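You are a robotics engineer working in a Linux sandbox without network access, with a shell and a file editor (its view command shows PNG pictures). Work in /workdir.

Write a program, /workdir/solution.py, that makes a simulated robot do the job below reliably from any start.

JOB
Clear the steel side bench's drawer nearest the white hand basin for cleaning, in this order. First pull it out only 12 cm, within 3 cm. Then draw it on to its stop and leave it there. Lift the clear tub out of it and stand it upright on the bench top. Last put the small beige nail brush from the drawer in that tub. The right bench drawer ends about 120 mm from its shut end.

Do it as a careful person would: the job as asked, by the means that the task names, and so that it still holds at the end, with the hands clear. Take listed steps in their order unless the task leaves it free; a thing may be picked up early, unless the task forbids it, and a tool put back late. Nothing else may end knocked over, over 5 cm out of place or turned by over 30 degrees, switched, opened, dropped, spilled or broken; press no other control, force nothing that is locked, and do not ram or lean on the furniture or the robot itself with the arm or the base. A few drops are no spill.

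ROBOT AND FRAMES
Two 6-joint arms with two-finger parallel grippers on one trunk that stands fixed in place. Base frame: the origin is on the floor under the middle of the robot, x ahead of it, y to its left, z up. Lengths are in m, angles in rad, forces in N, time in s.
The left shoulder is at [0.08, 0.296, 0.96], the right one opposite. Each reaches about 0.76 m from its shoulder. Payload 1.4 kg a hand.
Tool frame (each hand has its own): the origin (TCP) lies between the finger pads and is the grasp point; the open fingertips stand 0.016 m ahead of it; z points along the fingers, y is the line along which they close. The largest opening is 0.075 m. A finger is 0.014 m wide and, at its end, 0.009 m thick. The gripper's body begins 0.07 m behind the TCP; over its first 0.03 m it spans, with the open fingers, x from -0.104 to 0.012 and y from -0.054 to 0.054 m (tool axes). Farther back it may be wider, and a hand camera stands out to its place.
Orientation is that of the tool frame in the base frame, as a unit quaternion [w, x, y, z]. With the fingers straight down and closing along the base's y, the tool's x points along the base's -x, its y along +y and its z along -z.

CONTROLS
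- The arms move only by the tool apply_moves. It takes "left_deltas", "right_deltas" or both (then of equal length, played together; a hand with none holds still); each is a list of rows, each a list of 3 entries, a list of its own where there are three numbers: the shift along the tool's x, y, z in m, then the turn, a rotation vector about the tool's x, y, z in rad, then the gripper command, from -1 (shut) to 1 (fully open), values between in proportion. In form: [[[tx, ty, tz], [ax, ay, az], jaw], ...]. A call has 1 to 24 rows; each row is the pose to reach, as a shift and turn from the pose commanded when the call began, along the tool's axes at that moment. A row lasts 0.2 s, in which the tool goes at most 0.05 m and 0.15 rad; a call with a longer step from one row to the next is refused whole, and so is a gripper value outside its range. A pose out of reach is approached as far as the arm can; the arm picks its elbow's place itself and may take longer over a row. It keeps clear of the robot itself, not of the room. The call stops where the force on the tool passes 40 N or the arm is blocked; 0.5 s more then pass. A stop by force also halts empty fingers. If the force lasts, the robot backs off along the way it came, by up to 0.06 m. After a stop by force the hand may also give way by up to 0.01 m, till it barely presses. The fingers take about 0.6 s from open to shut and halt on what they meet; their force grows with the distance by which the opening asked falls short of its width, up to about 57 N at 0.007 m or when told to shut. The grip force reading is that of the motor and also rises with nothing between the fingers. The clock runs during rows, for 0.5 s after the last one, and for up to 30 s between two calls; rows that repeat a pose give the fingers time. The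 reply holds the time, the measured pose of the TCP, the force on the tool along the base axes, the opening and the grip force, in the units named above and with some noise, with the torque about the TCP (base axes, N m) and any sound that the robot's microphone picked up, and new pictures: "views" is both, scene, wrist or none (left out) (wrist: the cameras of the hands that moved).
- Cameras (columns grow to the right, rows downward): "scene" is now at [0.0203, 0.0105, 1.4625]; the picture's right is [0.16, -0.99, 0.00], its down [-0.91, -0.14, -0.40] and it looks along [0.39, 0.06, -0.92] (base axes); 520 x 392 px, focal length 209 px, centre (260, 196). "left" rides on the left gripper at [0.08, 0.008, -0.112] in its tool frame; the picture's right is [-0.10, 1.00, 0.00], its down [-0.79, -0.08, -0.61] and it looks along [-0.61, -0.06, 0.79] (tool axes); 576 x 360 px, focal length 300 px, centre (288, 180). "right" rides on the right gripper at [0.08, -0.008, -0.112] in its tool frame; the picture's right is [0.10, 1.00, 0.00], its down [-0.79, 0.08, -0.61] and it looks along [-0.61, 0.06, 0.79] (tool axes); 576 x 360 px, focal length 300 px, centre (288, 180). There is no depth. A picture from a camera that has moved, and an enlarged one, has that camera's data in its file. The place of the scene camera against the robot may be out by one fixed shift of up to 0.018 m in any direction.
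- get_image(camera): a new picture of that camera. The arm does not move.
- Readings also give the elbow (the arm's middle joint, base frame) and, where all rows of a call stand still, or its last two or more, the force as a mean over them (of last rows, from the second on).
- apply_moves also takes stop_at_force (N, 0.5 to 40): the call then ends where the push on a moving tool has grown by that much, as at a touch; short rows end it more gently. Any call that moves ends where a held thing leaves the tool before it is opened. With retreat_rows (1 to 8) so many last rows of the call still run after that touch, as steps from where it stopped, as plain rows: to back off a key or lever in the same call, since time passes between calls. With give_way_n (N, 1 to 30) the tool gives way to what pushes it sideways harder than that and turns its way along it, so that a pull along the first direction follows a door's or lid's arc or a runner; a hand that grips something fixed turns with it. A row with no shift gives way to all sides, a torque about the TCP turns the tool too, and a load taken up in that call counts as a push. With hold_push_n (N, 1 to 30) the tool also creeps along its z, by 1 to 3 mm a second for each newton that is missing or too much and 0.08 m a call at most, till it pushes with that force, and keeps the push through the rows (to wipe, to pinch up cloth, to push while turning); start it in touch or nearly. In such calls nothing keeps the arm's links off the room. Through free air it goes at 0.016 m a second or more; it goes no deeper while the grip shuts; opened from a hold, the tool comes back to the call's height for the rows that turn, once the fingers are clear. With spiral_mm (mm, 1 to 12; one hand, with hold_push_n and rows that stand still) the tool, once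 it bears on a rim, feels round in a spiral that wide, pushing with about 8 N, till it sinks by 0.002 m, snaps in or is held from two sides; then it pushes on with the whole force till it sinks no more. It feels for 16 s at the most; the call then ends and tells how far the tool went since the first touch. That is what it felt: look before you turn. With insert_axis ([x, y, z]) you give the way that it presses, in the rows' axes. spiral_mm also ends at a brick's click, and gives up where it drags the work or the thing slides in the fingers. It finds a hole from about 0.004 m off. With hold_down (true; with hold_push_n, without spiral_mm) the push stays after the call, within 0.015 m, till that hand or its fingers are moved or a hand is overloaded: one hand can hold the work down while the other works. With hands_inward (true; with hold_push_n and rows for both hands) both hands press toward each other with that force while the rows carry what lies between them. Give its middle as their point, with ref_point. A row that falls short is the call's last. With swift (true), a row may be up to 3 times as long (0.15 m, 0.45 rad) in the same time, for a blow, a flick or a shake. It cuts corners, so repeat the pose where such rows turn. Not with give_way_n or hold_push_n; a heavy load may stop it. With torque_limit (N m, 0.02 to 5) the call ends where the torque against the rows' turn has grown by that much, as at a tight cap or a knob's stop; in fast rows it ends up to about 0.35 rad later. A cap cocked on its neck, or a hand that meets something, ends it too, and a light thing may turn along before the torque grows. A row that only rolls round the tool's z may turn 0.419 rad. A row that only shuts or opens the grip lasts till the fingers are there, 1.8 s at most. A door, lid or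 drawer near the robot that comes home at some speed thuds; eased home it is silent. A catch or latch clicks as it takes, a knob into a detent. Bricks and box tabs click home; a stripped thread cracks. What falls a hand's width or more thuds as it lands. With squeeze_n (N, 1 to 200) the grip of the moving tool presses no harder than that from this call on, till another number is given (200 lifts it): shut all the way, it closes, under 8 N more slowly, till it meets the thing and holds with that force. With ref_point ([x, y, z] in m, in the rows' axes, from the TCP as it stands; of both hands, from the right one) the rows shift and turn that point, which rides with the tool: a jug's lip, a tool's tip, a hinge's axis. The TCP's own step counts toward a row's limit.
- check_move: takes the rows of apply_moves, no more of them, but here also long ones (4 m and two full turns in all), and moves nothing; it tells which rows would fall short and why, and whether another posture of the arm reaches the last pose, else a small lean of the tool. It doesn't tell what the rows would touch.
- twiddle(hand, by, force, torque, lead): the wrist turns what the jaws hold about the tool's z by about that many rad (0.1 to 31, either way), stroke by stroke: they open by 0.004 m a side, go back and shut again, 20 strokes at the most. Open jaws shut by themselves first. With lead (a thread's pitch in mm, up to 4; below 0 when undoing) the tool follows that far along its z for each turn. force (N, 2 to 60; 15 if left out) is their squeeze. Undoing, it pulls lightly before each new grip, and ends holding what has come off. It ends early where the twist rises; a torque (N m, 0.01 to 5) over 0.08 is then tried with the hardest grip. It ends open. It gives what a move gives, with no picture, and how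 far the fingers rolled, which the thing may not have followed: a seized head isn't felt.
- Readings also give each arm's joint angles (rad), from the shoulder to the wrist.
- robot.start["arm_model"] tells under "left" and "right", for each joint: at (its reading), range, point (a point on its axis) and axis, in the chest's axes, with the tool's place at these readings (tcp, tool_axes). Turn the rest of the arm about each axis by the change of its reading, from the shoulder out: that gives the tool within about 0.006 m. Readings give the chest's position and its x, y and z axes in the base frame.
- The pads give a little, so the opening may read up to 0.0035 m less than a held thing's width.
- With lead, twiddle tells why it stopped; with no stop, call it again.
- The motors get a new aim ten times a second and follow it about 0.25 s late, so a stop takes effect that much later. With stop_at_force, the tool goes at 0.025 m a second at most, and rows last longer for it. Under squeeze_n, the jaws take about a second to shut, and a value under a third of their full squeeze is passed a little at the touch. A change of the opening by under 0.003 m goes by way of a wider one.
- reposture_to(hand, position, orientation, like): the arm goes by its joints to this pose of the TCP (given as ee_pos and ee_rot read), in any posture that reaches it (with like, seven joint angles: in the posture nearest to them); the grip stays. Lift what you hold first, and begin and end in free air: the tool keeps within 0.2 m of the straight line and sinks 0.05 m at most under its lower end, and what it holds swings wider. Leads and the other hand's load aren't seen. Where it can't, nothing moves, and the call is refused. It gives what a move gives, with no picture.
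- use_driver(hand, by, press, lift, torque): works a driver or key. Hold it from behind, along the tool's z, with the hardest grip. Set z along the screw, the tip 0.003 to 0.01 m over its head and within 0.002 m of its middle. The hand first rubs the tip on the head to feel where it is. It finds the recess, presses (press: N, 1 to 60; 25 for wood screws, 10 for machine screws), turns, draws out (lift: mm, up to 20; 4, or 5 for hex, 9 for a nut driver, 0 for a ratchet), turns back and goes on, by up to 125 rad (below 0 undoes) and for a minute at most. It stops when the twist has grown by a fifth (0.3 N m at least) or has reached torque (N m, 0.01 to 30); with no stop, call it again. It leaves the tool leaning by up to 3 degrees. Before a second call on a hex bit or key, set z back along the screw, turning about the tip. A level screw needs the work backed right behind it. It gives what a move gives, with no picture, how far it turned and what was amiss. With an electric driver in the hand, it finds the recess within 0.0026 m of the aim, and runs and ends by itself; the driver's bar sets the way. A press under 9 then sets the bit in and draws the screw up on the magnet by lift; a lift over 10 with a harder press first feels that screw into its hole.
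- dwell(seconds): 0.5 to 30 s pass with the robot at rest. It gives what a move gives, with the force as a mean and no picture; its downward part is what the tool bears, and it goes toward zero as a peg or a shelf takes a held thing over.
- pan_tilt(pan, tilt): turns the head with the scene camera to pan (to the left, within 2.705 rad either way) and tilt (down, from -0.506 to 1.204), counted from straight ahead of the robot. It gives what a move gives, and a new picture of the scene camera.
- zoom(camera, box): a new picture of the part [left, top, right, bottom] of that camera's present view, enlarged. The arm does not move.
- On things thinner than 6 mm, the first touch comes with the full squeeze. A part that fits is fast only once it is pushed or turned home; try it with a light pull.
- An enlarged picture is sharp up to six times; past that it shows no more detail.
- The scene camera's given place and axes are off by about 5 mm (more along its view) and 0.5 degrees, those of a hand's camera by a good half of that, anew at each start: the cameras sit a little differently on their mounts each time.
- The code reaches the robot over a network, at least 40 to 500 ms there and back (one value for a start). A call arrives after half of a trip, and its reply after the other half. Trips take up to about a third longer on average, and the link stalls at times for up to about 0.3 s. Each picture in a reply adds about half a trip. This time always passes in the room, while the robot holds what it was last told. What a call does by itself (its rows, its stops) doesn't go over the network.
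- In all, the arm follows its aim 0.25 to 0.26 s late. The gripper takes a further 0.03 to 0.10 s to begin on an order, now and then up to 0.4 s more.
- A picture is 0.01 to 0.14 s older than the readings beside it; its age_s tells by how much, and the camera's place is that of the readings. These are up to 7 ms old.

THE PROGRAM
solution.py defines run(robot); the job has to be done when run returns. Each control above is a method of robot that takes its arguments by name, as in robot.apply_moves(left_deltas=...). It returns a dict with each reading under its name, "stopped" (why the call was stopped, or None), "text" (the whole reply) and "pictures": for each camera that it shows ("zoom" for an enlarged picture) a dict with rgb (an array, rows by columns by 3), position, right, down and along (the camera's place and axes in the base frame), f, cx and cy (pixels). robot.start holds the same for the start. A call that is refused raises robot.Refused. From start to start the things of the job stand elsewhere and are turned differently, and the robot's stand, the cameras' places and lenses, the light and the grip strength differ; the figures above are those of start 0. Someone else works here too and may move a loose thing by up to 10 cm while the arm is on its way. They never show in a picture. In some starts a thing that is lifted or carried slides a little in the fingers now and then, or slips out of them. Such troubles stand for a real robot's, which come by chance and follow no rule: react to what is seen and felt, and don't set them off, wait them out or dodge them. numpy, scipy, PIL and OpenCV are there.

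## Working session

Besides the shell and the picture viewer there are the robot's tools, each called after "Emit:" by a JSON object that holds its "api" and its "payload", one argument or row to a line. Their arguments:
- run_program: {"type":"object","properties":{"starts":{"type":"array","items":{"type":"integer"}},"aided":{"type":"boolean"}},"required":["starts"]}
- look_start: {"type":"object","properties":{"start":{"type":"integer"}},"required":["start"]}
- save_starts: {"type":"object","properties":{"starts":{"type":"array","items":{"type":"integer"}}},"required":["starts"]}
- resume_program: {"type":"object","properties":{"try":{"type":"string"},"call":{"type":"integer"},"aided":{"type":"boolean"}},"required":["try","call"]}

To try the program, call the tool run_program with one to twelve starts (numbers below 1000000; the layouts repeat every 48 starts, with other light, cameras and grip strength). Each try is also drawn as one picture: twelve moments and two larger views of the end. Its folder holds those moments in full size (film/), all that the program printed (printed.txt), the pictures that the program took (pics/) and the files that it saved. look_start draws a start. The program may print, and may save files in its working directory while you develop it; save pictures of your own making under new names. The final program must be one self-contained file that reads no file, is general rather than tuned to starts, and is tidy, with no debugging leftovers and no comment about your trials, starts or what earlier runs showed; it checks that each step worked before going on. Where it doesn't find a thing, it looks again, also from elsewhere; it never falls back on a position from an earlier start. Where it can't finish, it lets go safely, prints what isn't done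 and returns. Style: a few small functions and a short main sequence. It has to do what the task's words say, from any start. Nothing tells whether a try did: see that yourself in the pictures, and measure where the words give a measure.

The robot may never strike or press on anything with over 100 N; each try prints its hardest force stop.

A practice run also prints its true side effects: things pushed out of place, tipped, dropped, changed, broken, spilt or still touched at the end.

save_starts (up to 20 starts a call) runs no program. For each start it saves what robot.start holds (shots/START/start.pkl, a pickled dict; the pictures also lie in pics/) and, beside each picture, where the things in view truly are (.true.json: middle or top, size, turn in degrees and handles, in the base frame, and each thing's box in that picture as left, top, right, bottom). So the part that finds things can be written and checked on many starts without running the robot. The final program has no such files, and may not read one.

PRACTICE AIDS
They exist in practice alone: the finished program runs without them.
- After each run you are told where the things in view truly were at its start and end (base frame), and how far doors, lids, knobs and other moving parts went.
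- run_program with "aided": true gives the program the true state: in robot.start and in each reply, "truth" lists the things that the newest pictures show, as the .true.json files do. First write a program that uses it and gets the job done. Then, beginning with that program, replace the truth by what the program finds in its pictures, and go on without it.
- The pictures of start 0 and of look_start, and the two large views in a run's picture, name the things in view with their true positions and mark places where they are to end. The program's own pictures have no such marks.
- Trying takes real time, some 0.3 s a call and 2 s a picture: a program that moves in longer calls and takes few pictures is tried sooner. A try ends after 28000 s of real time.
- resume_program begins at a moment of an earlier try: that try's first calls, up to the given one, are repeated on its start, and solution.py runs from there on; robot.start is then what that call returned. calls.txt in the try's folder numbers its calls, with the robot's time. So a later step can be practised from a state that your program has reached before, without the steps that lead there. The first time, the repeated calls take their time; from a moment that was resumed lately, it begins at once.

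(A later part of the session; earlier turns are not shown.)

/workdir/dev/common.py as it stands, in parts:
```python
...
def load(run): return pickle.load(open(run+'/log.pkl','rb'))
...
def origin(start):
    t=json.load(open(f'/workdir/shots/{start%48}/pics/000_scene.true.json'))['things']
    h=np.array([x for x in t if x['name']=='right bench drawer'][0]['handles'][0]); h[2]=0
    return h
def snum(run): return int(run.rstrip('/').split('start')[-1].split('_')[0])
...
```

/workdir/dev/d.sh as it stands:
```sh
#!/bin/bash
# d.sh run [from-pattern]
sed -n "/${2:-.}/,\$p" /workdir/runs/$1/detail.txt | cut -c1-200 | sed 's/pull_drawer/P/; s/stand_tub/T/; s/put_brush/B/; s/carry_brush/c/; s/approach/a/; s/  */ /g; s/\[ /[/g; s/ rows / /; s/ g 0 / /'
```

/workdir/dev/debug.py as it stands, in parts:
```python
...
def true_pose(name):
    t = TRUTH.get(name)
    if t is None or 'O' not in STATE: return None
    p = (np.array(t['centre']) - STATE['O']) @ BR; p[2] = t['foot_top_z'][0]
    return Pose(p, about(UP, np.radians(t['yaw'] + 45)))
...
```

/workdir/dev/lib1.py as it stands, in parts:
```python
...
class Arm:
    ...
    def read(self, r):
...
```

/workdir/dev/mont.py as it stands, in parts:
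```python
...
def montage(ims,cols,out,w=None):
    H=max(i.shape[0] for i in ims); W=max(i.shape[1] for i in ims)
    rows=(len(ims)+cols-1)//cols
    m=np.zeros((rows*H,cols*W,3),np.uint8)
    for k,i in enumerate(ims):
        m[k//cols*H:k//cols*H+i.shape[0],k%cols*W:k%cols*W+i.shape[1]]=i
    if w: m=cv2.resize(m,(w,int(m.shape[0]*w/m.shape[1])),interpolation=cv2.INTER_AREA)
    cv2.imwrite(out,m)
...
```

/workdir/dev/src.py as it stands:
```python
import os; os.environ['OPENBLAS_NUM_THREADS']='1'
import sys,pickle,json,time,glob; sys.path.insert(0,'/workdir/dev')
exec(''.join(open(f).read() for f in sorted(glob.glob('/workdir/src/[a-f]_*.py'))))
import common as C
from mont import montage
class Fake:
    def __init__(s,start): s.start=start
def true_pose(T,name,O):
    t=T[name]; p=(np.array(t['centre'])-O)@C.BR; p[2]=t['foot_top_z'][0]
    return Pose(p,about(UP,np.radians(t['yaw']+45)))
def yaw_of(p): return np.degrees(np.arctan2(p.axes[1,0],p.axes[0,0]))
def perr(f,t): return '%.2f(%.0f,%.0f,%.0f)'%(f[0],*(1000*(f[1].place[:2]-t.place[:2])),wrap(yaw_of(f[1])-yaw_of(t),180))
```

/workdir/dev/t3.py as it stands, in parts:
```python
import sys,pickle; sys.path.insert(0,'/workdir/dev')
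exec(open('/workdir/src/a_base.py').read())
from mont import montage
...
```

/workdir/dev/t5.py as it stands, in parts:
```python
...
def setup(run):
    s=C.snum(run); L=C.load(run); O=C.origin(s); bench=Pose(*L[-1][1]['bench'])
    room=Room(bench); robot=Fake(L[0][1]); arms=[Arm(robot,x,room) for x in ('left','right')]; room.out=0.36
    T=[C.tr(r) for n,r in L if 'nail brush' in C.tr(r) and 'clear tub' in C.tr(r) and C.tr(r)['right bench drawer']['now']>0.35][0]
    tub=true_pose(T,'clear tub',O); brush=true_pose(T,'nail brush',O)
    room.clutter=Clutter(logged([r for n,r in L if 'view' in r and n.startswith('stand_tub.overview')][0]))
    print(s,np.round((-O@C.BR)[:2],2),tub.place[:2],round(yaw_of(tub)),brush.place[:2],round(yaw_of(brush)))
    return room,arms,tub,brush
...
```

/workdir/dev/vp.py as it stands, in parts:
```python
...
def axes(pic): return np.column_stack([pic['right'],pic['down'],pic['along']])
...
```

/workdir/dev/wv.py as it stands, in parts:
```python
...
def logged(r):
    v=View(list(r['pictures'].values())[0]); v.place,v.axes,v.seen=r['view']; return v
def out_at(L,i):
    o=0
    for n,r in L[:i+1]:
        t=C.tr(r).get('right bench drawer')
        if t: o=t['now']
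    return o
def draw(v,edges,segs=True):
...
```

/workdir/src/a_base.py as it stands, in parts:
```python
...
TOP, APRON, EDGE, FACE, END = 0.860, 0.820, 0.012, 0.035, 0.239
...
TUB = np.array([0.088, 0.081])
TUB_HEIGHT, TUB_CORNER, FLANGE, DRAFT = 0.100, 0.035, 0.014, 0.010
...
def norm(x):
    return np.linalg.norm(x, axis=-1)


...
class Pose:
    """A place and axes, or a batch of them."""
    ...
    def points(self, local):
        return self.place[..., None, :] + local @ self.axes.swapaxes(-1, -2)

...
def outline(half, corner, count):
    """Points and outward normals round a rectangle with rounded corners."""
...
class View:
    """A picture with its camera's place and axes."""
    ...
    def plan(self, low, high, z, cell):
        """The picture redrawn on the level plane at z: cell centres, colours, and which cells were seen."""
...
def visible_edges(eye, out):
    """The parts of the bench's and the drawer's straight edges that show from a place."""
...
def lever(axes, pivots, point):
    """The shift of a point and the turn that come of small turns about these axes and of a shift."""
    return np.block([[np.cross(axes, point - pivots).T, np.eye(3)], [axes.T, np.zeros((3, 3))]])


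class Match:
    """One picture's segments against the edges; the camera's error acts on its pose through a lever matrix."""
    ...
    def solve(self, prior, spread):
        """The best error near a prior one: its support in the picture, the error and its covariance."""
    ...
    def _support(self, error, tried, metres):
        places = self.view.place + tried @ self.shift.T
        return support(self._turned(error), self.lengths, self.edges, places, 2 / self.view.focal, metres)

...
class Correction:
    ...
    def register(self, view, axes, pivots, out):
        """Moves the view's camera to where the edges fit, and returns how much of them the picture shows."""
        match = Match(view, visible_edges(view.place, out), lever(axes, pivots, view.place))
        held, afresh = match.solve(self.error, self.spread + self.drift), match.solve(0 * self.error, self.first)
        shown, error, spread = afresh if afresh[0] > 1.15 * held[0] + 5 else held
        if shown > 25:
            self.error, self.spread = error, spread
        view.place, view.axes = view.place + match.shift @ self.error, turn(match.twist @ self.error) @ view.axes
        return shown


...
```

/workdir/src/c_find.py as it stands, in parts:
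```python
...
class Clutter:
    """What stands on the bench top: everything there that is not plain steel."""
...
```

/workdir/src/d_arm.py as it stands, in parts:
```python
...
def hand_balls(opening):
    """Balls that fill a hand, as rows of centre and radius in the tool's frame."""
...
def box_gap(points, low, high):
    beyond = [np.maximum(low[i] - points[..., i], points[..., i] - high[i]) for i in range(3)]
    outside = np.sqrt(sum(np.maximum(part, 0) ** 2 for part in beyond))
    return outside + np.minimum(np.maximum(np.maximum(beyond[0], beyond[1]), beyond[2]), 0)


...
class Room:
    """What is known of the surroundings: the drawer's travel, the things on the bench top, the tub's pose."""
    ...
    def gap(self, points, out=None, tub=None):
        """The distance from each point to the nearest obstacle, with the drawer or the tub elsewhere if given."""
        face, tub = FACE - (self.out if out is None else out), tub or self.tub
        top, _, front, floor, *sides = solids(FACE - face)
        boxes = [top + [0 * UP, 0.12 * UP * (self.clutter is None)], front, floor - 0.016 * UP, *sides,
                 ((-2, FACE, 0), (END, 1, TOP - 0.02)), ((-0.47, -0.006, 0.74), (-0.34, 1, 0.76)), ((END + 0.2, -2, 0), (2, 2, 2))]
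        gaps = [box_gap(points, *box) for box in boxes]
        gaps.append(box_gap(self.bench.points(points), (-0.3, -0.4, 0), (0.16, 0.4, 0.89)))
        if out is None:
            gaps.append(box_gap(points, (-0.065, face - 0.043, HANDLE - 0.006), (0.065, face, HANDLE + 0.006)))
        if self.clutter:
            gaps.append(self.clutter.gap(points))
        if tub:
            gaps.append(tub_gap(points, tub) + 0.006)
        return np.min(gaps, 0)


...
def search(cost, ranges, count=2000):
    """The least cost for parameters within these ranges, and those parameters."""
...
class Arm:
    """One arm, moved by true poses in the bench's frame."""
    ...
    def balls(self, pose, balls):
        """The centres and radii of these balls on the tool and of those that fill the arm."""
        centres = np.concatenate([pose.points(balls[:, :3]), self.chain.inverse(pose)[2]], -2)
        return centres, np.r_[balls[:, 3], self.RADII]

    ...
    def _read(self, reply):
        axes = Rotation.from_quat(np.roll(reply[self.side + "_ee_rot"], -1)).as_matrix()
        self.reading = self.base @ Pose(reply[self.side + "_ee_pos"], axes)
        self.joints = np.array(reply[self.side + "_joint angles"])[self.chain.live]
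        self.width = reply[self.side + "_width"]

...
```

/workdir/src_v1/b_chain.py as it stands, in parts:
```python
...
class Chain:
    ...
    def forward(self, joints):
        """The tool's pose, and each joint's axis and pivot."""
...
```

```bash
cd /workdir; python3 dev/ev.py 019 | sed 's/\[[0-9]* [a-z]* [a-z_]*.release [^]]*\]\]//g' | cut -c1-330; for s in 4 15 23 24 20; do echo == $s; dev/d.sh 019_start$s | grep -v -e ' reg ' -e '0.86 0.[012]' -e 'search' -e TEXT | grep -B5 -A1 FAILED | cut -c1-135; done
```

```text
4   t:1.8,2.5,1.8,1.8,4.2,1.9,1.8,1.7,2.0 b:0.3 sr5/7 sr4/7 sr4/7 sr17/20 pr8/0 F17 [111 tub approach.travel [43, 37, 0]]  
15  t:1.8,1.7 b:0.0 sr0/1 sr12/23 pl10/0 F20  
16  t:12.3,10.1,10.1,7.3,10.0,10.0 b:1.2 sr6/5 sr10/23 pl14/0 F20   
17  t:1.9 b:0.5 sr11/21 pr13/0 F15  
18  t:1.7 b:10.7,0.3 d:0.0 sr24/22 pr8/0 F16  [79 brush put_brush.move [4, 24, 0]] 
20  t:3.5,3.0,4.2 b:0.1,0.1 sr13/24 pr2/0 pr12/0 F19   left hand out of reach, approached as far as the a
21  t:2.5,2.6,2.8 b:0.4 sr15/23 pr20/0 F15  
22  t:3.1,0.6,0.6,0.6 b:0.4 sr4/6 sl8/5 pl5/0 F17  left hand out of reach, approached as far as the a
23  t:2.3,0.5,0.5,0.3,1.3 b:0.0 sr21/8 sr14/19 pl5/0 F14 [75 tub approach.travel [14, 92, 0]]  
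24  t:1.3,1.5,1.8,1.4 b:1.0 sl6/6 pr8/0 F19 
25  t:4.7,0.8,3.0,0.9 b:0.0 sr12/5 sl6/5 pl7/0 F15 
26  t:1.1 b:0.1,0.1 sl9/5 pl5/0 F17 
== 4
 126 #50 T.a.move r 13 f [-3 -5 1] w 0.0547 at [0.085 -0.239 0.775] lag [1 0 -3] 0 
 127 #51 T.a.move r 1 f [-2 -6 2] w 0.0547 at [0.087 -0.238 0.768] lag [1 0 -4] 0 
 129 #52 T.take r 5 f [-1 -3 2] w 0.0172 g 52 at [0.088 -0.235 0.768] lag [0 -3 -5] 1 | in hand [33 86 20] foot 0.681 tilt 0
 131 #53 T.lift r 6 f [0 1 -6] w 0.0167 g 52 at [0.081 -0.25 0.787] lag [7 12 21] 4 | in hand [36 84 20] foot 0.677 tilt 7
 132 #54 T.move r 3 f [0 0 -3] w 0.0167 g 53 at [0.087 -0.235 0.79 ] lag [8 12 13] 5 | in hand [37 83 21] foot 0.693 tilt 3
 135 FAILED the right arm was stopped (stopped in row 11 (right hand): the held thing left the tool; the commanded pose is now the meas
 136 #56 let_go.let_go.release r 1 f [0 1 1] w 0.0002 g 38 at [0.093 -0.222 0.92 ] lag [0 0 0] 0 
--
 205 #71 T.a.move r 13 f [-2 -3 2] w 0.0553 at [0.088 -0.259 0.772] lag [3 4 0] 1 
 206 #72 T.a.move r 2 f [-2 -6 3] w 0.0553 at [0.091 -0.257 0.763] lag [3 4 2] 1 
 208 #73 T.take r 5 f [-1 -1 3] w 0.0171 g 52 at [0.093 -0.252 0.765] lag [1 -1 0] 1 | in hand [34 79 14] foot 0.681 tilt 0
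 210 #74 T.lift r 6 f [0 1 -6] w 0.0167 g 52 at [0.085 -0.269 0.784] lag [10 17 25] 5 | in hand [38 77 14] foot 0.677 tilt 7
 212 #75 T.move r 4 f [-2 -2 -1] w 0.0167 g 52 at [0.093 -0.25 0.787] lag [10 15 16] 5 | in hand [37 77 14] foot 0.698 tilt 2
 215 FAILED the right arm was stopped (stopped in row 13 (right hand): the held thing left the tool; the commanded pose is now the meas
 216 #77 let_go.let_go.release r 1 f [0 0 1] w 0.0001 g 40 at [0.1 -0.235 0.948] lag [0 0 0] 0 
--
 332 #109 T.a.survey.travel r 18 f [-3 -8 -2] w 0.0744 at [-0.023 -0.206 0.924] lag [2 3 3] 0 
 332 find clear tub hand 0.682 0.62 [0.011 -0.127 0.682] 108 err [-0. -1. 1.] 1 tilt 0
 337 #111 T.a.travel r 11 f [1 8 -2] w 0.0545 at [0.003 -0.219 0.841] lag [1 4 10] 1 
 337 find clear tub hand 0.682 0.57 [0.053 -0.085 0.682] 108 err [-1. 3. 1.] 1 tilt 0
 337 find clear tub head 0.682 0.44 [0.053 -0.091 0.682] 108 err [-1. -3. 1.] 1 tilt 0
 337 FAILED the tub was moved
 342 #114 let_go.let_go.release r 2 f [0 1 0] w 0.0545 at [0.001 -0.216 0.836] lag [1 2 3] 0 
== 15
 115 #50 T.a.move r 2 f [2 6 -2] w 0.0547 at [-0.006 -0.16 0.856] lag [-1 2 7] 1 
 118 #51 T.a.move r 13 f [-4 -7 3] w 0.0547 at [0.015 -0.119 0.778] lag [2 1 -3] 0 
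 119 #52 T.a.move r 2 f [-2 -3 3] w 0.0547 at [0.018 -0.117 0.77 ] lag [0 -1 -4] 0 
 121 #53 T.take r 5 f [-1 -2 2] w 0.0170 g 54 at [0.021 -0.117 0.771] lag [-3 -1 -6] 1 | in hand [34 -72 23] foot 0.680 tilt 1
 123 #54 T.lift r 6 f [1 0 -2] w 0.0000 g 42 at [0.015 -0.123 0.797] lag [4 6 12] 2 
 124 FAILED the right arm was stopped (stopped in row 2 (right hand): the held thing left the tool; the commanded pose is now the measu
 125 #56 let_go.let_go.release r 1 f [1 1 -1] w 0.0000 g 42 at [0.016 -0.122 0.798] lag [0 0 0] 0 
== 23
 214 find clear tub head 0.682 0.18 [0.047 -0.189 0.682] 0 err [4. -116. 1.] -45 tilt 0
 220 #78 T.a.move l 2 f [5 1 -1] w 0.0548 at [-0.052 -0.201 0.848] lag [1 -1 6] 1 
 223 #79 T.a.move l 13 f [-5 1 2] w 0.0548 at [-0.025 -0.229 0.765] lag [3 -1 -5] 0 
 224 #80 T.a.move l 2 f [-6 0 0] w 0.0548 at [-0.022 -0.23 0.754] lag [2 0 -5] 1 
 226 #81 T.take l 5 f [-6 0 1] w 0.0000 g 36 at [-0.021 -0.229 0.753] lag [0 -1 -5] 1 
 226 FAILED the fingers missed the tub
 227 #82 let_go.let_go.release l 1 f [2 -1 0] w 0.0000 g 36 at [-0.021 -0.228 0.754] lag [0 -1 -1] 0 
== 24
 109 find clear tub hand 0.682 0.00 [-0.185 -0.315 0.682] 0 err [-234. -239. 1.] -50 tilt 0
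 109 find clear tub head 0.682 0.58 [0.047 -0.077 0.682] 48 err [-2. -1. 1.] -2 tilt 0
 115 #50 T.a.move l 6 f [4 2 1] w 0.0553 at [-0.035 -0.111 0.843] lag [0 -2 -4] 0 
 118 #51 T.a.move l 12 f [-8 -1 5] w 0.0553 at [0.018 -0.144 0.79 ] lag [-10 -4 -26] 4 
 120 #52 T.a.move l 4 f [1 2 4] w 0.0553 at [0.021 -0.147 0.789] lag [-23 -4 -48] 8 
 120 FAILED the hand met something on its way
 122 #53 let_go.let_go.release l 7 f [0 0 0] w 0.0553 at [0.023 -0.146 0.791] lag [-2 0 -2] 1 
== 20
 209 find nail brush head 0.682 0.68 [-0.031 -0.249 0.682] 6 err [-5. -2. 1.] 0 tilt 0
 213 #81 B.a.move r 2 f [-2 -2 0] w 0.0598 at [-0.028 -0.243 0.807] lag [3 -1 -4] 1 
 216 #82 B.a.move r 14 f [-4 -6 2] w 0.0598 at [-0. -0.248 0.706] lag [0 1 -4] 0 
 218 #83 B.c.take r 5 f [1 3 2] w 0.0355 g 58 at [0. -0.246 0.707] lag [0 -1 -5] 0 | in hand [28 2 -4] foot 0.681 tilt 0
 221 #84 B.c.lift r 2 f [-1 0 0] w 0.0355 g 57 at [-0. -0.247 0.708] lag [0 1 8] 0 | in hand [28 3 -2] foot 0.681 tilt 1
 225 FAILED the right arm was stopped (stopped in row 14 (right hand): the held thing left the tool; the commanded pose is now the meas
 226 #86 let_go.let_go.release r 1 f [1 -1 0] w 0.0001 g 45 at [-0.027 -0.246 0.808] lag [0 0 0] 0 
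```

```bash
cd /workdir; dev/d.sh 019_start20 | head -14 | cut -c1-150; python3 - <<'E'
import pickle
for s in (20,22):
    L=pickle.load(open('runs/019_start%d/log.pkl'%s,'rb'))
    print(s,L[0][1]['left_joint angles'],L[0][1]['right_joint angles'])
    for i,(n,r) in enumerate(L):
        for l in r.get('text','').split('\n'):
            if 'reach' in l: print(s,i,n,l,r['left_joint angles'])
E
dev/d.sh 019_start24 'plan_survey' | head -16 | cut -c1-150
```

```text
 3 reg 181 [0.1 0.2 0.3] [-2. -7. 9.]
 3 bench err [-8. 10. 0.] 0.5 base [-0.506 -0.501]
 9 #4 let_go.let_go.release l 1 f [2 2 0] w 0.0749 at [-0.492 -0.244 0.941] lag [0 0 0] 0 
 11 #5 let_go.let_go.release l 5 f [2 2 2] w 0.0749 at [-0.492 -0.244 0.941] lag [0 0 0] 0 
 14 #6 let_go.let_go.move l 14 f [-1 -2 -3] w 0.0749 at [-0.518 -0.228 1.039] lag [2 2 4] 1 
 15 #7 let_go.let_go.release r 1 f [0 0 0] w 0.0751 at [-0.008 -0.441 0.885] lag [0 0 0] 0 
 17 #8 let_go.let_go.release r 5 f [1 0 1] w 0.0751 at [-0.008 -0.441 0.885] lag [0 0 0] 0 
 20 #9 let_go.let_go.move r 14 f [-1 -3 -2] w 0.0751 at [-0.009 -0.442 0.991] lag [1 1 4] 0 
 26 #10 P.rest.rest.travel l 20 f [2 1 2] w 0.0749 at [-0.573 0.06 1.083] lag [-3 1 2] 1 
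 30 #11 P.rest.rest.travel r 15 f [2 1 1] w 0.0751 at [0.062 -0.589 1.086] lag [1 -1 -1] 1 
 30 search plan_pull 2.3 [0.523, -0.7, -0.022]
 30 search plan_pull 0.1 [0.356, -0.279, 0.0]
 35 #12 P.travel r 20 f [-2 -5 4] w 0.0401 at [-0.025 -0.099 0.785] lag [-4 3 -2] 1 
 35 reg 117 [0.3 0.3 0.3 4. -0.5 4.7] [-3. 3. -0.]
20 [0.005, 0.14, 0.0, 2.066, 0.935, 1.576, -0.007] [-0.003, 0.466, 0.0, 1.628, 1.038, 1.562, -0.005]
20 3 pull_drawer.rest.rest.travel left hand out of reach, approached as far as the arm can: row 14 (row 14: the arm would meet the robot's body; short by 0.009 m and 0.052 rad) [0.393, -0.504, 0.0, 2.389, 0.972, 1.122, -0.276]
22 [0.005, 0.138, 0.0, 2.065, 0.935, 1.578, -0.003] [-0.005, 0.468, 0.0, 1.628, 1.051, 1.564, -0.003]
22 3 pull_drawer.rest.rest.travel left hand out of reach, approached as far as the arm can: row 20 (row 20: the arm would meet the robot's body; short by 0.003 m and 0.035 rad) [0.464, -0.635, 0.0, 2.316, 1.281, 1.031, -0.284]
22 4 pull_drawer.rest.rest.travel left hand out of reach, approached as far as the arm can: row 1 (row 1: the arm would meet the robot's body; short by 0.007 m and 0.14 rad) [0.464, -0.635, 0.0, 2.316, 1.281, 1.031, -0.284]
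 81 search plan_survey 0.1 [0.03, 0.456, 0.329]
 102 #45 T.a.survey.travel l 2 f [-7 -1 -2] w 0.0750 at [-0.08 -0.104 0.908] lag [2 0 -6] 1 
 102 reg 137 [0.1 0.1 0.2 1.1 1.1 1.5] [-3. -4. -2.]
 102 find clear tub hand 0.682 0.59 [0.051 -0.077 0.682] 48 err [2. -1. 1.] -2 tilt 0
 109 #47 T.a.travel l 21 f [5 2 0] w 0.0553 at [-0.029 -0.11 0.853] lag [-3 -2 -7] 1 
 109 reg 62 [-1.5 0.1 0.3 1.8 0.3 0.3] [-11. 18. -1.]
 109 find clear tub hand 0.682 0.00 [-0.185 -0.315 0.682] 0 err [-234. -239. 1.] -50 tilt 0
 109 reg 199 [-0.3 -0. -0.2] [-1. 5. -1.]
 109 find clear tub head 0.682 0.58 [0.047 -0.077 0.682] 48 err [-2. -1. 1.] -2 tilt 0
 115 #50 T.a.move l 6 f [4 2 1] w 0.0553 at [-0.035 -0.111 0.843] lag [0 -2 -4] 0 
 118 #51 T.a.move l 12 f [-8 -1 5] w 0.0553 at [0.018 -0.144 0.79 ] lag [-10 -4 -26] 4 
 120 #52 T.a.move l 4 f [1 2 4] w 0.0553 at [0.021 -0.147 0.789] lag [-23 -4 -48] 8 
 120 FAILED the hand met something on its way
 122 #53 let_go.let_go.release l 7 f [0 0 0] w 0.0553 at [0.023 -0.146 0.791] lag [-2 0 -2] 1 
 123 #54 let_go.let_go.release l 5 f [1 0 1] w 0.0553 at [0.023 -0.146 0.791] lag [-2 0 -2] 1 
 126 #55 let_go.let_go.move l 12 f [6 1 -1] w 0.0553 at [-0.019 -0.113 0.855] lag [-2 1 8] 1 
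```

```bash
cd /workdir; cat dev/wv.py; cat dev/t10.py | head -40
```

```text
"""wv.py cols scale run:idx,idx ... ; overlay of matched edges on logged views; no idx lists them"""
exec(open('/workdir/dev/src.py').read())
def logged(r):
    v=View(list(r['pictures'].values())[0]); v.place,v.axes,v.seen=r['view']; return v
def out_at(L,i):
    o=0
    for n,r in L[:i+1]:
        t=C.tr(r).get('right bench drawer')
        if t: o=t['now']
    return o
def draw(v,edges,segs=True):
    im=v.rgb[:,:,::-1].copy(); im=(255*(im/255.)**0.8).astype(np.uint8); im[v.seen==0]//=2
    if segs:
        rays,_=v.segments(25)
        for a,b in v.pixel(v.place+rays): cv2.line(im,a.astype(int).tolist(),b.astype(int).tolist(),(255,128,0),1)
    for a,b in edges:
        P=a+np.linspace(0,1,300)[:,None]*(b-a); P=P[(P-v.place)@v.axes[:,2]>0.02]
        for p in v.pixel(P):
            if np.abs(p).max()<2000: cv2.circle(im,np.rint(p).astype(int).tolist(),1,(0,0,255),-1)
    return im
if __name__=='__main__':
    ims=[]
    for spec in sys.argv[3:]:
        run,_,idx=spec.partition(':'); L=C.load('runs/'+run)
        if not idx: print(run,[(i,n.split('.')[0][:10],list(r['pictures'])[0][0]) for i,(n,r) in enumerate(L) if 'view' in r]); continue
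        for i in map(int,idx.split(',')):
            im=draw(logged(L[i][1]),visible_edges(logged(L[i][1]).place,out_at(L,i))); cv2.putText(im,'%s #%d'%(run,i),(3,14),0,0.5,(0,255,255),1)
            ims.append(cv2.resize(im,None,fx=float(sys.argv[2]),fy=float(sys.argv[2]),interpolation=cv2.INTER_AREA))
    if ims: montage(ims,int(sys.argv[1]),'view/a.png')
exec(open('/workdir/dev/wv.py').read().split("if __name__")[0])
ims=[];VS=[]
for run in sorted(glob.glob('runs/009*')):
    L=C.load(run); O=C.origin(C.snum(run)); bench=Pose(O,C.BR); T=C.tr(C.get(L,'head2')); out=T['right bench drawer']['now']
    br=true_pose(T,'nail brush',O); tb=true_pose(T,'clear tub',O)
    arms={s:Arm(Fake(L[0][1]),s,Room(bench)) for s in ('left','right')}; E={'left':[],'right':[]}
    for k,r in enumerate([r for n,r in L if n=='v']):
        s=list(r['pictures'])[0]; arm=arms[s]; arm._read(r); v=View(r['pictures'][s],bench); b=hand_balls(arm.width)[:-2]; v.hide(arm.reading.points(b[:,:3]),1.3*b[:,3])
        m=arm.correction.register(v,*arm.chain.forward(arm.joints)[1:],out); VS.append((v,out,m))
        f=brush_in(v,FLOOR); g=tub_in(v,FLOOR)
        E[s].append(np.r_[m,np.degrees(arm.correction.error[:6]),1000*arm.correction.error[6:],(1000*(f[1].place-br.place)[:2] if f[0]>0.45 else [np.nan]*2),(1000*(g[1].place-tb.place)[:2] if g[0]>0.4 else [np.nan]*2)])
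        if run.endswith('14') and k%3==0: ims.append(cv2.resize(draw(v,visible_edges(v.place,out)),None,fx=0.9,fy=0.9,interpolation=cv2.INTER_AREA))
    for s in E:
        e=np.array(E[s]); print(run[9:],s[0],'mean',np.round(np.nanmean(e,0),1).tolist()); print('       sd  ',np.round(np.nanstd(e,0),1).tolist(),np.isfinite(e[:,[10,12]]).sum(0))
montage(ims[:9],3,'view/a.png')
R={}
for v,out,m in VS:
    if m<70: continue
    E=visible_edges(v.place,out); rays,ln=v.segments(25); fit=agreement(rays,E,v.place[None],3/v.focal,0.005)[0]
    for e,s in zip(*np.nonzero((fit>0)&(fit==fit.max(0)))):
        d=unit(E[e,1]-E[e,0]); n=np.cross(E[e,0]-v.place,d); m=unit(rays[s].mean(0)); sight=m*norm(n)/norm(np.cross(m,d))
        p=E[e,0]+[0,out*(E[e,0,1]<0),0]; p[abs(d).argmax()]=9
        R.setdefault(tuple(np.round(p,3 if abs(p[2]-0.747)>0.01 else 1)),[]).append((*unit(n),1000*unit(n)@sight,ln[s]))
for k,x in sorted(R.items()):
    x=np.array(x); w=np.sqrt(x[:,4:]); mu=np.linalg.lstsq(np.r_[x[:,:3]*w,8*np.eye(3)],np.r_[x[:,3]*w[:,0],0,0,0],rcond=None)[0]
    if x[:,4].sum()>500: print('  ',np.array(k),np.round(mu,1),'sd %.1f'%np.sqrt(np.average((x[:,:3]@mu-x[:,3])**2,weights=x[:,4])),int(x[:,4].sum()/100))
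```

```bash
cd /workdir; python3 dev/wv.py 2 1 019_start24:46,48; cat > dev/regs.py <<'E'
# jumps in the hands' corrections
import sys,glob,re,numpy as np
for run in sorted(sum([glob.glob('/workdir/runs/%s*'%a) for a in sys.argv[1:]],[])):
    last={};side=None;out=[]
    for l in open(run+'/detail.txt'):
        m=re.search(r'#(\d+) (\S+) ([lr]) rows',l)
        if m: n,who,side=m.groups()
        m=re.search(r'reg (\d+) \[(.*?)\] \[(.*?)\]',l)
        if m and len(m.group(2).split())==6:
            e=np.array(m.group(2).split()+m.group(3).split(),float)
            if side in last and (np.linalg.norm((e-last[side])[6:])>9 or int(m.group(1))<70): out.append('#%s%s %s:%s d%.0f'%(n,side,who[0]+who.split('.')[-2][0],m.group(1),np.linalg.norm((e-last[side])[6:])))
            last[side]=e
    if out: print(run[-11:],' | '.join(out))
E
python3 dev/regs.py 016 017_start1[0124] 017_start[5-9] 018 019
```

```text
/016_start0 #44r ss:97 d10 | #69l sa:63 d2 | #105r pp:0 d0
016_start19 #45r sa:70 d10 | #73r ps:128 d10 | #85r pp:0 d0
/016_start3 #82l pp:42 d3
016_start44 #66r ss:119 d16 | #68r sa:50 d2 | #149r pp:0 d0
017_start10 #44r ss:99 d12 | #94l pa:43 d2 | #104l pp:55 d2
017_start11 #107l pp:16 d0 | #125l ps:60 d6 | #130r ps:27 d1
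017_start12 #70l pa:59 d5 | #81l pp:39 d5
017_start14 #72r ps:139 d14 | #84r pp:0 d0
/017_start5 #44r ss:121 d12 | #46r sa:88 d14 | #71r pa:58 d1 | #81r pp:0 d0 | #97l ps:56 d4
/017_start6 #83l pp:49 d5
/017_start7 #44r ss:121 d21 | #81r pp:0 d0
/017_start8 #44r ss:98 d14 | #46r sa:64 d1 | #106l pp:0 d0
/017_start9 #81l pp:20 d0
018_start13 #44r ss:104 d10 | #100r pc:0 d0
/018_start2 #48l sa:55 d5 | #86l pc:22 d0
/018_start9 #100l pc:19 d0 | #115l ps:40 d5 | #120r ps:29 d1
019_start15 #104l pc:51 d3
019_start16 #106l pc:18 d0
019_start17 #82r pc:0 d0
019_start18 #92r pa:63 d1 | #102r pc:0 d0
019_start20 #50r ss:115 d14 | #52r sa:56 d2 | #106r pc:0 d0
019_start21 #46r ss:100 d10 | #82r pc:0 d0
019_start22 #105l pc:23 d0
019_start23 #47r sa:68 d2 | #94r sa:81 d21 | #119l pa:63 d2 | #130l pc:29 d1
019_start24 #47l sa:62 d23 | #65l ss:132 d20 | #69r ss:92 d10 | #75l sa:58 d1 | #114r pc:0 d0
019_start25 #43r ss:107 d10 | #103l pc:57 d5
019_start26 #84l pc:32 d2
/019_start4 #46r sa:66 d4 | #162r pc:0 d0
```

View /workdir/view/a.png

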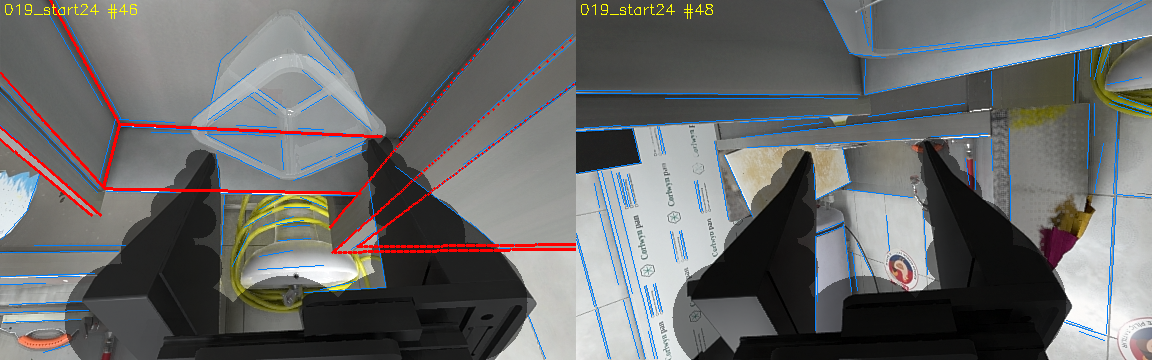

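```bash
cd /workdir; cat > /tmp/q.py <<'E'
exec(open('/workdir/dev/wv.py').read().split("if __name__")[0])
L=C.load('runs/019_start24')
v=logged(L[48][1]); print(v.place,v.axes,out_at(L,48),[C.tr(r).get('right bench drawer',{}).get('now') for n,r in L[44:50]])
E=visible_edges(v.place,0.36); print(len(E))
im=draw(v,E); cv2.imwrite('view/a.png',cv2.resize(im,None,fx=1.5,fy=1.5))
E
python3 /tmp/q.py
```

```text
[-0.139  0.024  0.833] [[ 0.689 -0.191  0.699]
 [ 0.718  0.049 -0.694]
 [ 0.098  0.98   0.171]] 0.36 [0.36, 0.36, 0.36, 0.36, 0.36, 0.36]
0
```

View /workdir/view/a.png

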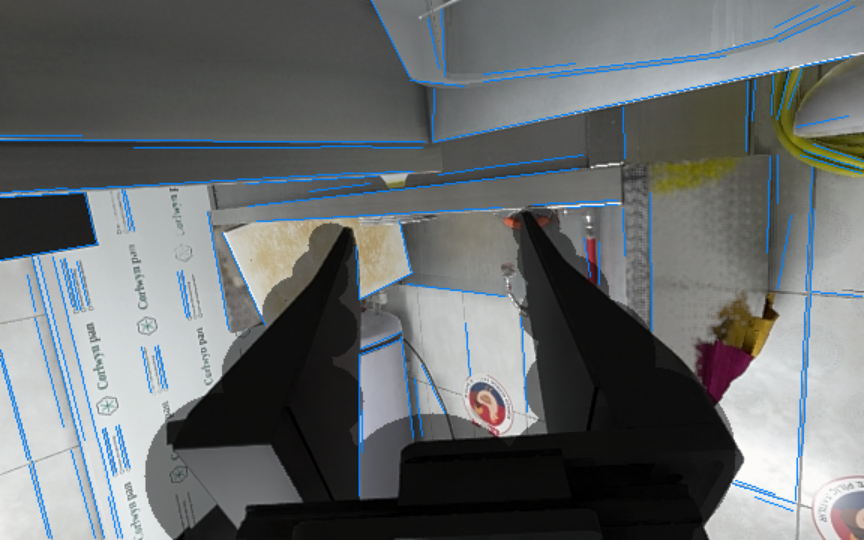

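```bash
cd /workdir; dev/d.sh 019_start24 'find clear' | grep -e plan_tub -e 'find clear tub h... 0.682' -e 'T.a.travel' -e 'T.take' | head -24| cut -c1-150; cat > /tmp/q.py <<'E'
exec(open('/workdir/dev/t5.py').read().split("if __name__")[0])
room,arms,tub,brush=setup('runs/019_start24'); L=C.load('runs/019_start24'); arm=arms[0]
for i in (47,50,51,52):
    arm._read(L[i][1]); c,r=arm.balls(arm.reading,hand_balls(0.055)); g=room.gap(c)-r
    print(i,arm.reading.place,arm.reading.axes[:,2],c[33],np.argsort(g)[:3],np.sort(g)[:3],arm.joints)
L=C.load('runs/019_start20'); room,arms,tub,brush=setup('runs/019_start20')
for j in ([0.393, -0.504, 2.389, 0.972, 1.122, -0.276],[0.464, -0.635, 2.316, 1.281, 1.031, -0.284]):
    p=arms[0].chain.forward(np.array(j))[0]; c,r=arms[0].balls(p,hand_balls(0.075)); c=room.bench.points(c); print(np.c_[c,r][[np.argmin(c[:34,0]),30,31,33,34,35,39]])
E
python3 /tmp/q.py
```

```text
 81 find clear tub head 0.682 0.69 [0.047 -0.079 0.682] 51 err [-2. -3. 1.] 1 tilt 0
 81 search plan_tub 1.3 [7.563, 1.084, 0.014, -0.097, 0.122, -0.135, 0.044]
 81 search plan_tub 1.8 [4.538, 0.871, 0.014, -0.099, 0.104, -0.331, 0.386]
 102 find clear tub hand 0.682 0.59 [0.051 -0.077 0.682] 48 err [2. -1. 1.] -2 tilt 0
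 109 #47 T.a.travel l 21 f [5 2 0] w 0.0553 at [-0.029 -0.11 0.853] lag [-3 -2 -7] 1 
 109 find clear tub hand 0.682 0.00 [-0.185 -0.315 0.682] 0 err [-234. -239. 1.] -50 tilt 0
 109 find clear tub head 0.682 0.58 [0.047 -0.077 0.682] 48 err [-2. -1. 1.] -2 tilt 0
 139 find clear tub head 0.682 0.70 [0.049 -0.079 0.682] 51 err [-2. -1. 1.] 0 tilt 0
 139 search plan_tub 1.5 [7.95, 1.1, 0.014, -0.101, 0.129, -0.177, 0.035]
 139 search plan_tub 1.9 [4.053, 0.79, 0.022, -0.099, 0.103, -0.377, 0.448]
 163 find clear tub hand 0.682 0.57 [0.053 -0.073 0.682] 48 err [2. 5. 1.] -3 tilt 0
 163 search plan_tub 5.7 [7.597, 1.1, 0.024, -0.093, 0.134, 0.037, -0.026]
 163 search plan_tub 1.8 [1.753, 1.011, 0.014, -0.099, 0.11, 0.429, 0.298]
 185 find clear tub hand 0.682 0.64 [0.047 -0.081 0.682] 51 err [-4. -3. 1.] 0 tilt 0
 185 search plan_tub 1.4 [7.823, 1.077, 0.014, -0.097, 0.121, -0.113, 0.104]
 185 search plan_tub 1.7 [4.461, 0.883, 0.014, -0.098, 0.108, -0.395, 0.352]
 209 find clear tub hand 0.682 0.49 [0.053 -0.075 0.682] 51 err [2. 3. 1.] 0 tilt 0
 216 #75 T.a.travel l 19 f [-9 -4 1] w 0.0552 at [-0.029 -0.116 0.849] lag [1 3 -3] 1 
 216 find clear tub hand 0.682 0.35 [0.035 -0.063 0.682] 141 err [-16. 15. 1.] -90 tilt 0
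 216 find clear tub head 0.682 0.51 [0.049 -0.079 0.682] 51 err [-2. -1. 1.] 0 tilt 0
 228 #82 T.take l 5 f [-4 -1 1] w 0.0169 g 59 at [0.016 -0.146 0.768] lag [-2 -3 -5] 1 | in hand [41 75 5] foot 0.681 tilt 0
 259 find clear tub head 0.682 0.18 [0.041 -0.029 0.682] 0 err [144. -144. -178.] 66 tilt 0
 259 find clear tub head 0.682 0.18 [0.041 -0.029 0.682] 0 err [144. -144. -178.] 66 tilt 0
 338 find clear tub head 0.682 0.18 [0.041 -0.029 0.682] 0 err [144. -144. -178.] 66 tilt 0
24 [-0.46 -0.45] [ 0.05  -0.073] -130 [-0.115 -0.273] -149
47 [-0.022 -0.104  0.861] [ 0.671 -0.595 -0.443] [-0.128 -0.005  0.838] [33 32 19] [-0.009  0.031  0.046] [ 0.452  0.958  1.197  0.208  0.674 -0.724]
50 [-0.016 -0.144  0.851] [ 0.652 -0.611 -0.449] [-0.12  -0.042  0.828] [33 32 34] [0.028 0.067 0.075] [ 0.524  0.96   1.243  0.129  0.709 -0.656]
51 [ 0.035 -0.179  0.798] [ 0.673 -0.618 -0.406] [-0.066 -0.076  0.77 ] [34 39 33] [0.063 0.074 0.075] [ 0.604  1.222  0.998 -0.014  0.754 -0.583]
52 [ 0.038 -0.182  0.797] [ 0.683 -0.611 -0.401] [-0.064 -0.079  0.768] [34 39 33] [0.066 0.074 0.076] [ 0.611  1.229  0.998 -0.038  0.766 -0.572]
20 [-0.51 -0.5 ] [ 0.044 -0.066] 165 [-0.027 -0.238] 6
[[ 0.121  0.287  1.012  0.026]
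 [ 0.217  0.204  1.044  0.034]
 [ 0.214  0.221  1.074  0.034]
 [ 0.121  0.287  1.012  0.026]
 [ 0.212  0.237  1.101  0.05 ]
 [ 0.193  0.245  1.172  0.05 ]
 [-0.039  0.341  1.191  0.05 ]]
[[ 0.077  0.299  1.053  0.026]
 [ 0.167  0.208  1.076  0.034]
 [ 0.17   0.227  1.106  0.034]
 [ 0.077  0.299  1.053  0.026]
 [ 0.173  0.243  1.132  0.05 ]
 [ 0.161  0.249  1.205  0.05 ]
 [-0.062  0.361  1.172  0.05 ]]
```

```bash
cd /workdir; python3 - <<'E'
p='src/d_arm.py'; s=open(p).read()
s=s.replace('''        gaps.append(box_gap(self.bench.points(points), (-0.3, -0.4, 0), (0.16, 0.4, 0.89)))
''','''        gaps += [box_gap(self.bench.points(points), (-0.3, -corner[1], 0), corner) for corner in ((0.16, 0.4, 0.89), (0.12, 0.36, 1.04))]
''')
open(p,'w').write(s)
E
cat > dev/t14.py <<'E'
# replay hand registrations: held vs afresh
exec(open('/workdir/dev/wv.py').read().split("if __name__")[0])
def replay(run,show=True):
    L=C.load(run); O=C.origin(C.snum(run)); bench=Pose(*L[-1][1]['bench']); room=Room(bench)
    arms={s:Arm(Fake(L[0][1]),s,room) for s in ('left','right')}; T={}; rows=[]
    for i,(n,r) in enumerate(L[:-1]):
        T.update(C.tr(r))
        if 'left_width' in r:
            for a in arms.values(): a._read(r)
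        side=list(r.get('pictures') or ['-'])[0]
        if 'view' not in r or side not in arms: continue
        arm=arms[side]; c=arm.correction; out=T['right bench drawer']['now']
        v=View(r['pictures'][side],bench); v.seen=r['view'][2]; ax,pv=arm.chain.forward(arm.joints)[1:]
        m=Match(v,visible_edges(v.place,out),lever(ax,pv,v.place)); J=lever(ax,pv,arm.reading.place)[:3]
        held,afresh=m.solve(c.error,c.spread+c.drift),m.solve(0*c.error,c.first); kept=m._support(c.error,c.error[None],0.0015)[0] if len(m.rays)>5 else 0
        first=not c.error.any()
        rows.append((run[5:],i,side[0],n.split('.')[0][:5]+'.'+n.split('.')[-2][:5],first,kept,held[0],1000*J@(held[1]-c.error),afresh[0],1000*J@(afresh[1]-c.error)))
        c.register(v,ax,pv,out)
    return rows
if __name__=='__main__':
    R=[]
    for run in sorted(sum([glob.glob('runs/%s*'%a) for a in sys.argv[2:]],[])): R+=replay(run)
    pickle.dump(R,open(sys.argv[1],'wb'))
E
python3 dev/t14.py /tmp/r1.pkl 016 017_start1[0124] 017_start[5-9] & python3 dev/t14.py /tmp/r2.pkl 018 019; wait; python3 - <<'E'
import pickle,numpy as np
R=pickle.load(open('/tmp/r1.pkl','rb'))+pickle.load(open('/tmp/r2.pkl','rb'))
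n=np.linalg.norm
print(len(R))
for run,i,s,who,first,kept,h,hj,a,aj in R:
    won=a>1.15*h+5
    if won or (not first and n(hj)>9): print(run,i,s,who,int(first),'kept %.0f held %.0f'%(kept,h),np.round(hj).astype(int),'afresh %.0f'%a,np.round(aj).astype(int),'WON'*int(won))
f=[(r[6],n(r[7])) for r in R if r[4]]; print('first',np.percentile(f,[0,10,50,90,100],axis=0).round().T)
E
```

```text
309
016_start0 45 r stand.surve 0 kept 46 held 100 [ 5  9 -2] afresh 83 [-7 15 -5] 
016_start44 67 r stand.surve 0 kept 53 held 121 [10  9  0] afresh 125 [11 11  0] 
017_start10 45 r stand.surve 0 kept 24 held 100 [10 14 -4] afresh 99 [ 8 17 -1] 
017_start11 45 r stand.surve 0 kept 63 held 96 [ 6  7 -2] afresh 99 [ 8  8 -1] 
017_start14 73 r put_b.surve 0 kept 108 held 139 [11  5 -8] afresh 149 [13  4 -9] 
017_start5 45 r stand.surve 0 kept 94 held 123 [ 9  9 -4] afresh 123 [12  9 -5] 
017_start5 47 r stand.check 0 kept 67 held 66 [ 2  0 -3] afresh 88 [13 -4 -2] WON
017_start7 45 r stand.surve 0 kept 32 held 117 [ 5 13 -1] afresh 121 [ 4 16  1] 
017_start8 45 r stand.surve 0 kept 36 held 99 [ 8 10  0] afresh 107 [ 9 14  1] 
017_start9 45 r stand.surve 0 kept 49 held 101 [ 6  6 -1] afresh 102 [ 8 11 -1] 
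018_start13 45 r stand.surve 0 kept 57 held 105 [ 9  6 -2] afresh 106 [12  7 -3] 
019_start16 44 r stand.surve 0 kept 50 held 96 [ 7  6 -1] afresh 99 [10 11 -2] 
019_start17 46 r stand.surve 0 kept 19 held 97 [ 6 10 -2] afresh 62 [45  8 -1] 
019_start18 44 r stand.surve 0 kept 15 held 91 [7 6 1] afresh 99 [11 11 -1] 
019_start20 51 r stand.surve 0 kept 66 held 116 [10 11 -3] afresh 118 [10 13 -4] 
019_start21 47 r stand.surve 0 kept 78 held 102 [ 8  4 -1] afresh 103 [11  4 -2] 
019_start23 46 r stand.surve 0 kept 75 held 92 [ 8 11 -7] afresh 94 [ 13  16 -11] 
019_start23 95 r stand.check 0 kept 51 held 60 [ 2  0 -1] afresh 81 [19  3 -1] WON
019_start24 48 l stand.check 0 kept 43 held 44 [-1  0 -2] afresh 62 [-12  37   1] WON
019_start24 66 l stand.surve 0 kept 41 held 77 [10 -1 -1] afresh 132 [ 15 -30  -4] WON
019_start24 70 r stand.surve 0 kept 15 held 96 [9 6 1] afresh 105 [14 11 -1] 
019_start25 44 r stand.surve 0 kept 61 held 107 [11  8 -4] afresh 108 [13  9 -4] 
first [[103. 109. 123. 137. 150.]
 [  3.   8.  15.  23.  31.]]
```

```bash
cd /workdir; dev/d.sh 017_start5 '#44 ' | head -12 | cut -c1-140;  dev/d.sh 019_start23 '#92 ' | head -12 | cut -c1-140; dev/d.sh 019_start16 | grep -e plan_tub | cut -c1-140
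```

```text
 118 #44 T.a.survey.travel r 19 f [0 -1 -1] w 0.0749 at [-0.01 -0.149 0.913] lag [-2 0 -5] 1 
 118 reg 121 [0.1 1.2 1.1 1.7 0.7 -1. ] [2. 10. 10.]
 118 find clear tub hand 0.682 0.67 [0.037 -0.039 0.682] 9 err [-2. -2. 1.] -2 tilt 0
 124 #46 T.a.travel r 15 f [3 6 -1] w 0.0547 at [-0.035 -0.093 0.847] lag [-2 2 6] 1 
 124 reg 88 [-0.3 0.6 -0.1 3.4 0.7 -1. ] [10. 8. -1.]
 124 find clear tub hand 0.682 0.45 [0.047 -0.043 0.682] 9 err [8. -6. 1.] -2 tilt 0
 124 reg 180 [-0.2 -0.6 -0.4] [-5. 5. 7.]
 124 find clear tub head 0.682 0.44 [0.037 -0.039 0.682] 9 err [-2. -2. 1.] -2 tilt 0
 130 #49 T.a.move r 3 f [3 5 -1] w 0.0547 at [-0.037 -0.09 0.851] lag [-2 1 7] 1 
 134 #50 T.a.move r 12 f [-3 -5 2] w 0.0547 at [-0.046 -0.044 0.779] lag [-1 3 -4] 0 
 135 #51 T.a.move r 2 f [1 -1 0] w 0.0547 at [-0.045 -0.041 0.768] lag [0 3 -4] 0 
 137 #52 T.take r 5 f [-2 -5 2] w 0.0166 g 60 at [-0.041 -0.038 0.77 ] lag [-4 0 -6] 2 | in hand [37 -73 14] foot 0.680 tilt 1
 264 #92 T.a.survey.travel r 19 f [-3 -10 -4] w 0.0747 at [0.014 -0.162 0.925] lag [-2 0 -3] 1 
 264 reg 91 [-0. 0.7 0.6 0.4 2.4 -2.4] [-12. -7. 6.]
 264 find clear tub hand 0.682 0.65 [0.041 -0.075 0.682] 45 err [-2. -2. 1.] 0 tilt 0
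 271 #94 T.a.travel r 16 f [5 7 -1] w 0.0546 at [0.008 -0.158 0.843] lag [1 1 8] 1 
 271 reg 81 [-0.3 0.2 0.1 1.6 2.4 -2.9] [7. -1. -0.]
 271 find clear tub hand 0.682 0.48 [0.053 -0.065 0.682] 45 err [10. 8. 1.] 0 tilt 0
 271 reg 204 [-0.4 -0. -0.4] [-4. 5. 10.]
 271 find clear tub head 0.682 0.58 [0.043 -0.075 0.682] 45 err [-0. -2. 1.] 0 tilt 0
 276 #97 T.a.move r 3 f [7 7 -1] w 0.0546 at [0.013 -0.158 0.852] lag [-3 2 7] 1 
 277 #98 T.a.move r 1 f [2 2 -1] w 0.0546 at [0.008 -0.158 0.851] lag [-2 2 6] 1 
 280 #99 T.a.move r 13 f [0 -2 2] w 0.0546 at [-0.024 -0.121 0.774] lag [-2 -1 -6] 1 
 281 #100 T.a.move r 2 f [-4 -7 2] w 0.0546 at [-0.025 -0.125 0.761] lag [-1 -1 -5] 1 
 79 search plan_tub 41.1 [7.613, 1.1, 0.014, -0.194, 0.127, 0.013, 0.054]
 79 search plan_tub 12.3 [0.106, 0.934, 0.014, -0.196, 0.08, 0.543, 0.442]
 79 search plan_tub 10.1 [0.006, -0.133, -0.234, 0.648, 0.885, 0.014, -0.156, 0.116, 0.144, 0.06]
 79 search plan_tub 10.2 [0.022, -0.094, 0.025, 0.234, 0.901, 0.014, -0.147, 0.07, -0.428, 0.45]
 79 search plan_tub 11.9 [-0.038, -0.103, 0.235, 1.644, 7.999, 1.1, 0.014]
 79 search plan_tub 10.1 [-0.022, -0.095, 0.016, 1.491, 0.954, 0.844, 0.018]
 156 search plan_tub 9.8 [7.77, 0.888, 0.017, -0.234, 0.122, 0.512, 0.019]
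 156 search plan_tub 7.3 [7.119, 0.879, 0.02, -0.136, 0.072, -0.415, 0.411]
 156 search plan_tub 10.2 [0.011, -0.123, -0.26, 0.047, 0.906, 0.015, -0.234, 0.107, 0.156, -0.153]
 156 search plan_tub 10.0 [0.013, -0.098, -0.105, 0.492, 0.848, 0.018, -0.142, 0.071, -0.464, 0.448]
 156 search plan_tub 10.0 [-0.025, -0.104, -1.0, 1.598, 7.771, 0.665, 0.033]
 156 search plan_tub 10.0 [-0.01, -0.116, -0.675, 1.596, 7.999, 0.551, 0.035]
```

```bash
cd /workdir; python3 - <<'E'
p='src/a_base.py'; s=open(p).read()
s=s.replace("afresh if afresh[0] > 1.15 * held[0] + 5 else held","afresh if afresh[0] > max(1.15 * held[0], 95) else held")
open(p,'w').write(s)
E
cat > dev/t13.py <<'E'
exec(open('/workdir/dev/t5.py').read().split("if __name__")[0])
ims=[]
for run in sys.argv[1:]:
    L=C.load('runs/'+run); v=logged([r for n,r in L if 'view' in r and n.startswith('stand_tub.overview')][0]); c=Clutter(v)
    _,col,_=v.plan(c.LOW,c.HIGH,TOP,c.CELL/2); im=np.clip(col[:,:,::-1],0,255).astype(np.uint8).copy()
    t=cv2.resize(c.taken,im.shape[1::-1],interpolation=cv2.INTER_NEAREST); cv2.drawContours(im,cv2.findContours(t,cv2.RETR_LIST,cv2.CHAIN_APPROX_NONE)[0],-1,(0,0,255),1)
    T={}
    for n,r in L: T.update(C.tr(r))
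    tub=true_pose(T,'clear tub',C.origin(C.snum(run)))
    for p in tub.points(outline(TUB,TUB_CORNER,14)[0]): cv2.circle(im,((p[:2]-c.LOW)/c.CELL*2).astype(int).tolist(),1,(0,255,0),-1)
    im=im[::-1].copy(); cv2.putText(im,run,(3,14),0,0.5,(0,255,255),1); ims.append(im)
montage(ims,3,'view/a.png')
E
python3 dev/t13.py 019_start16 017_start1 017_start6 017_start12 019_start25 019_start20
```

```text
(no output)
```

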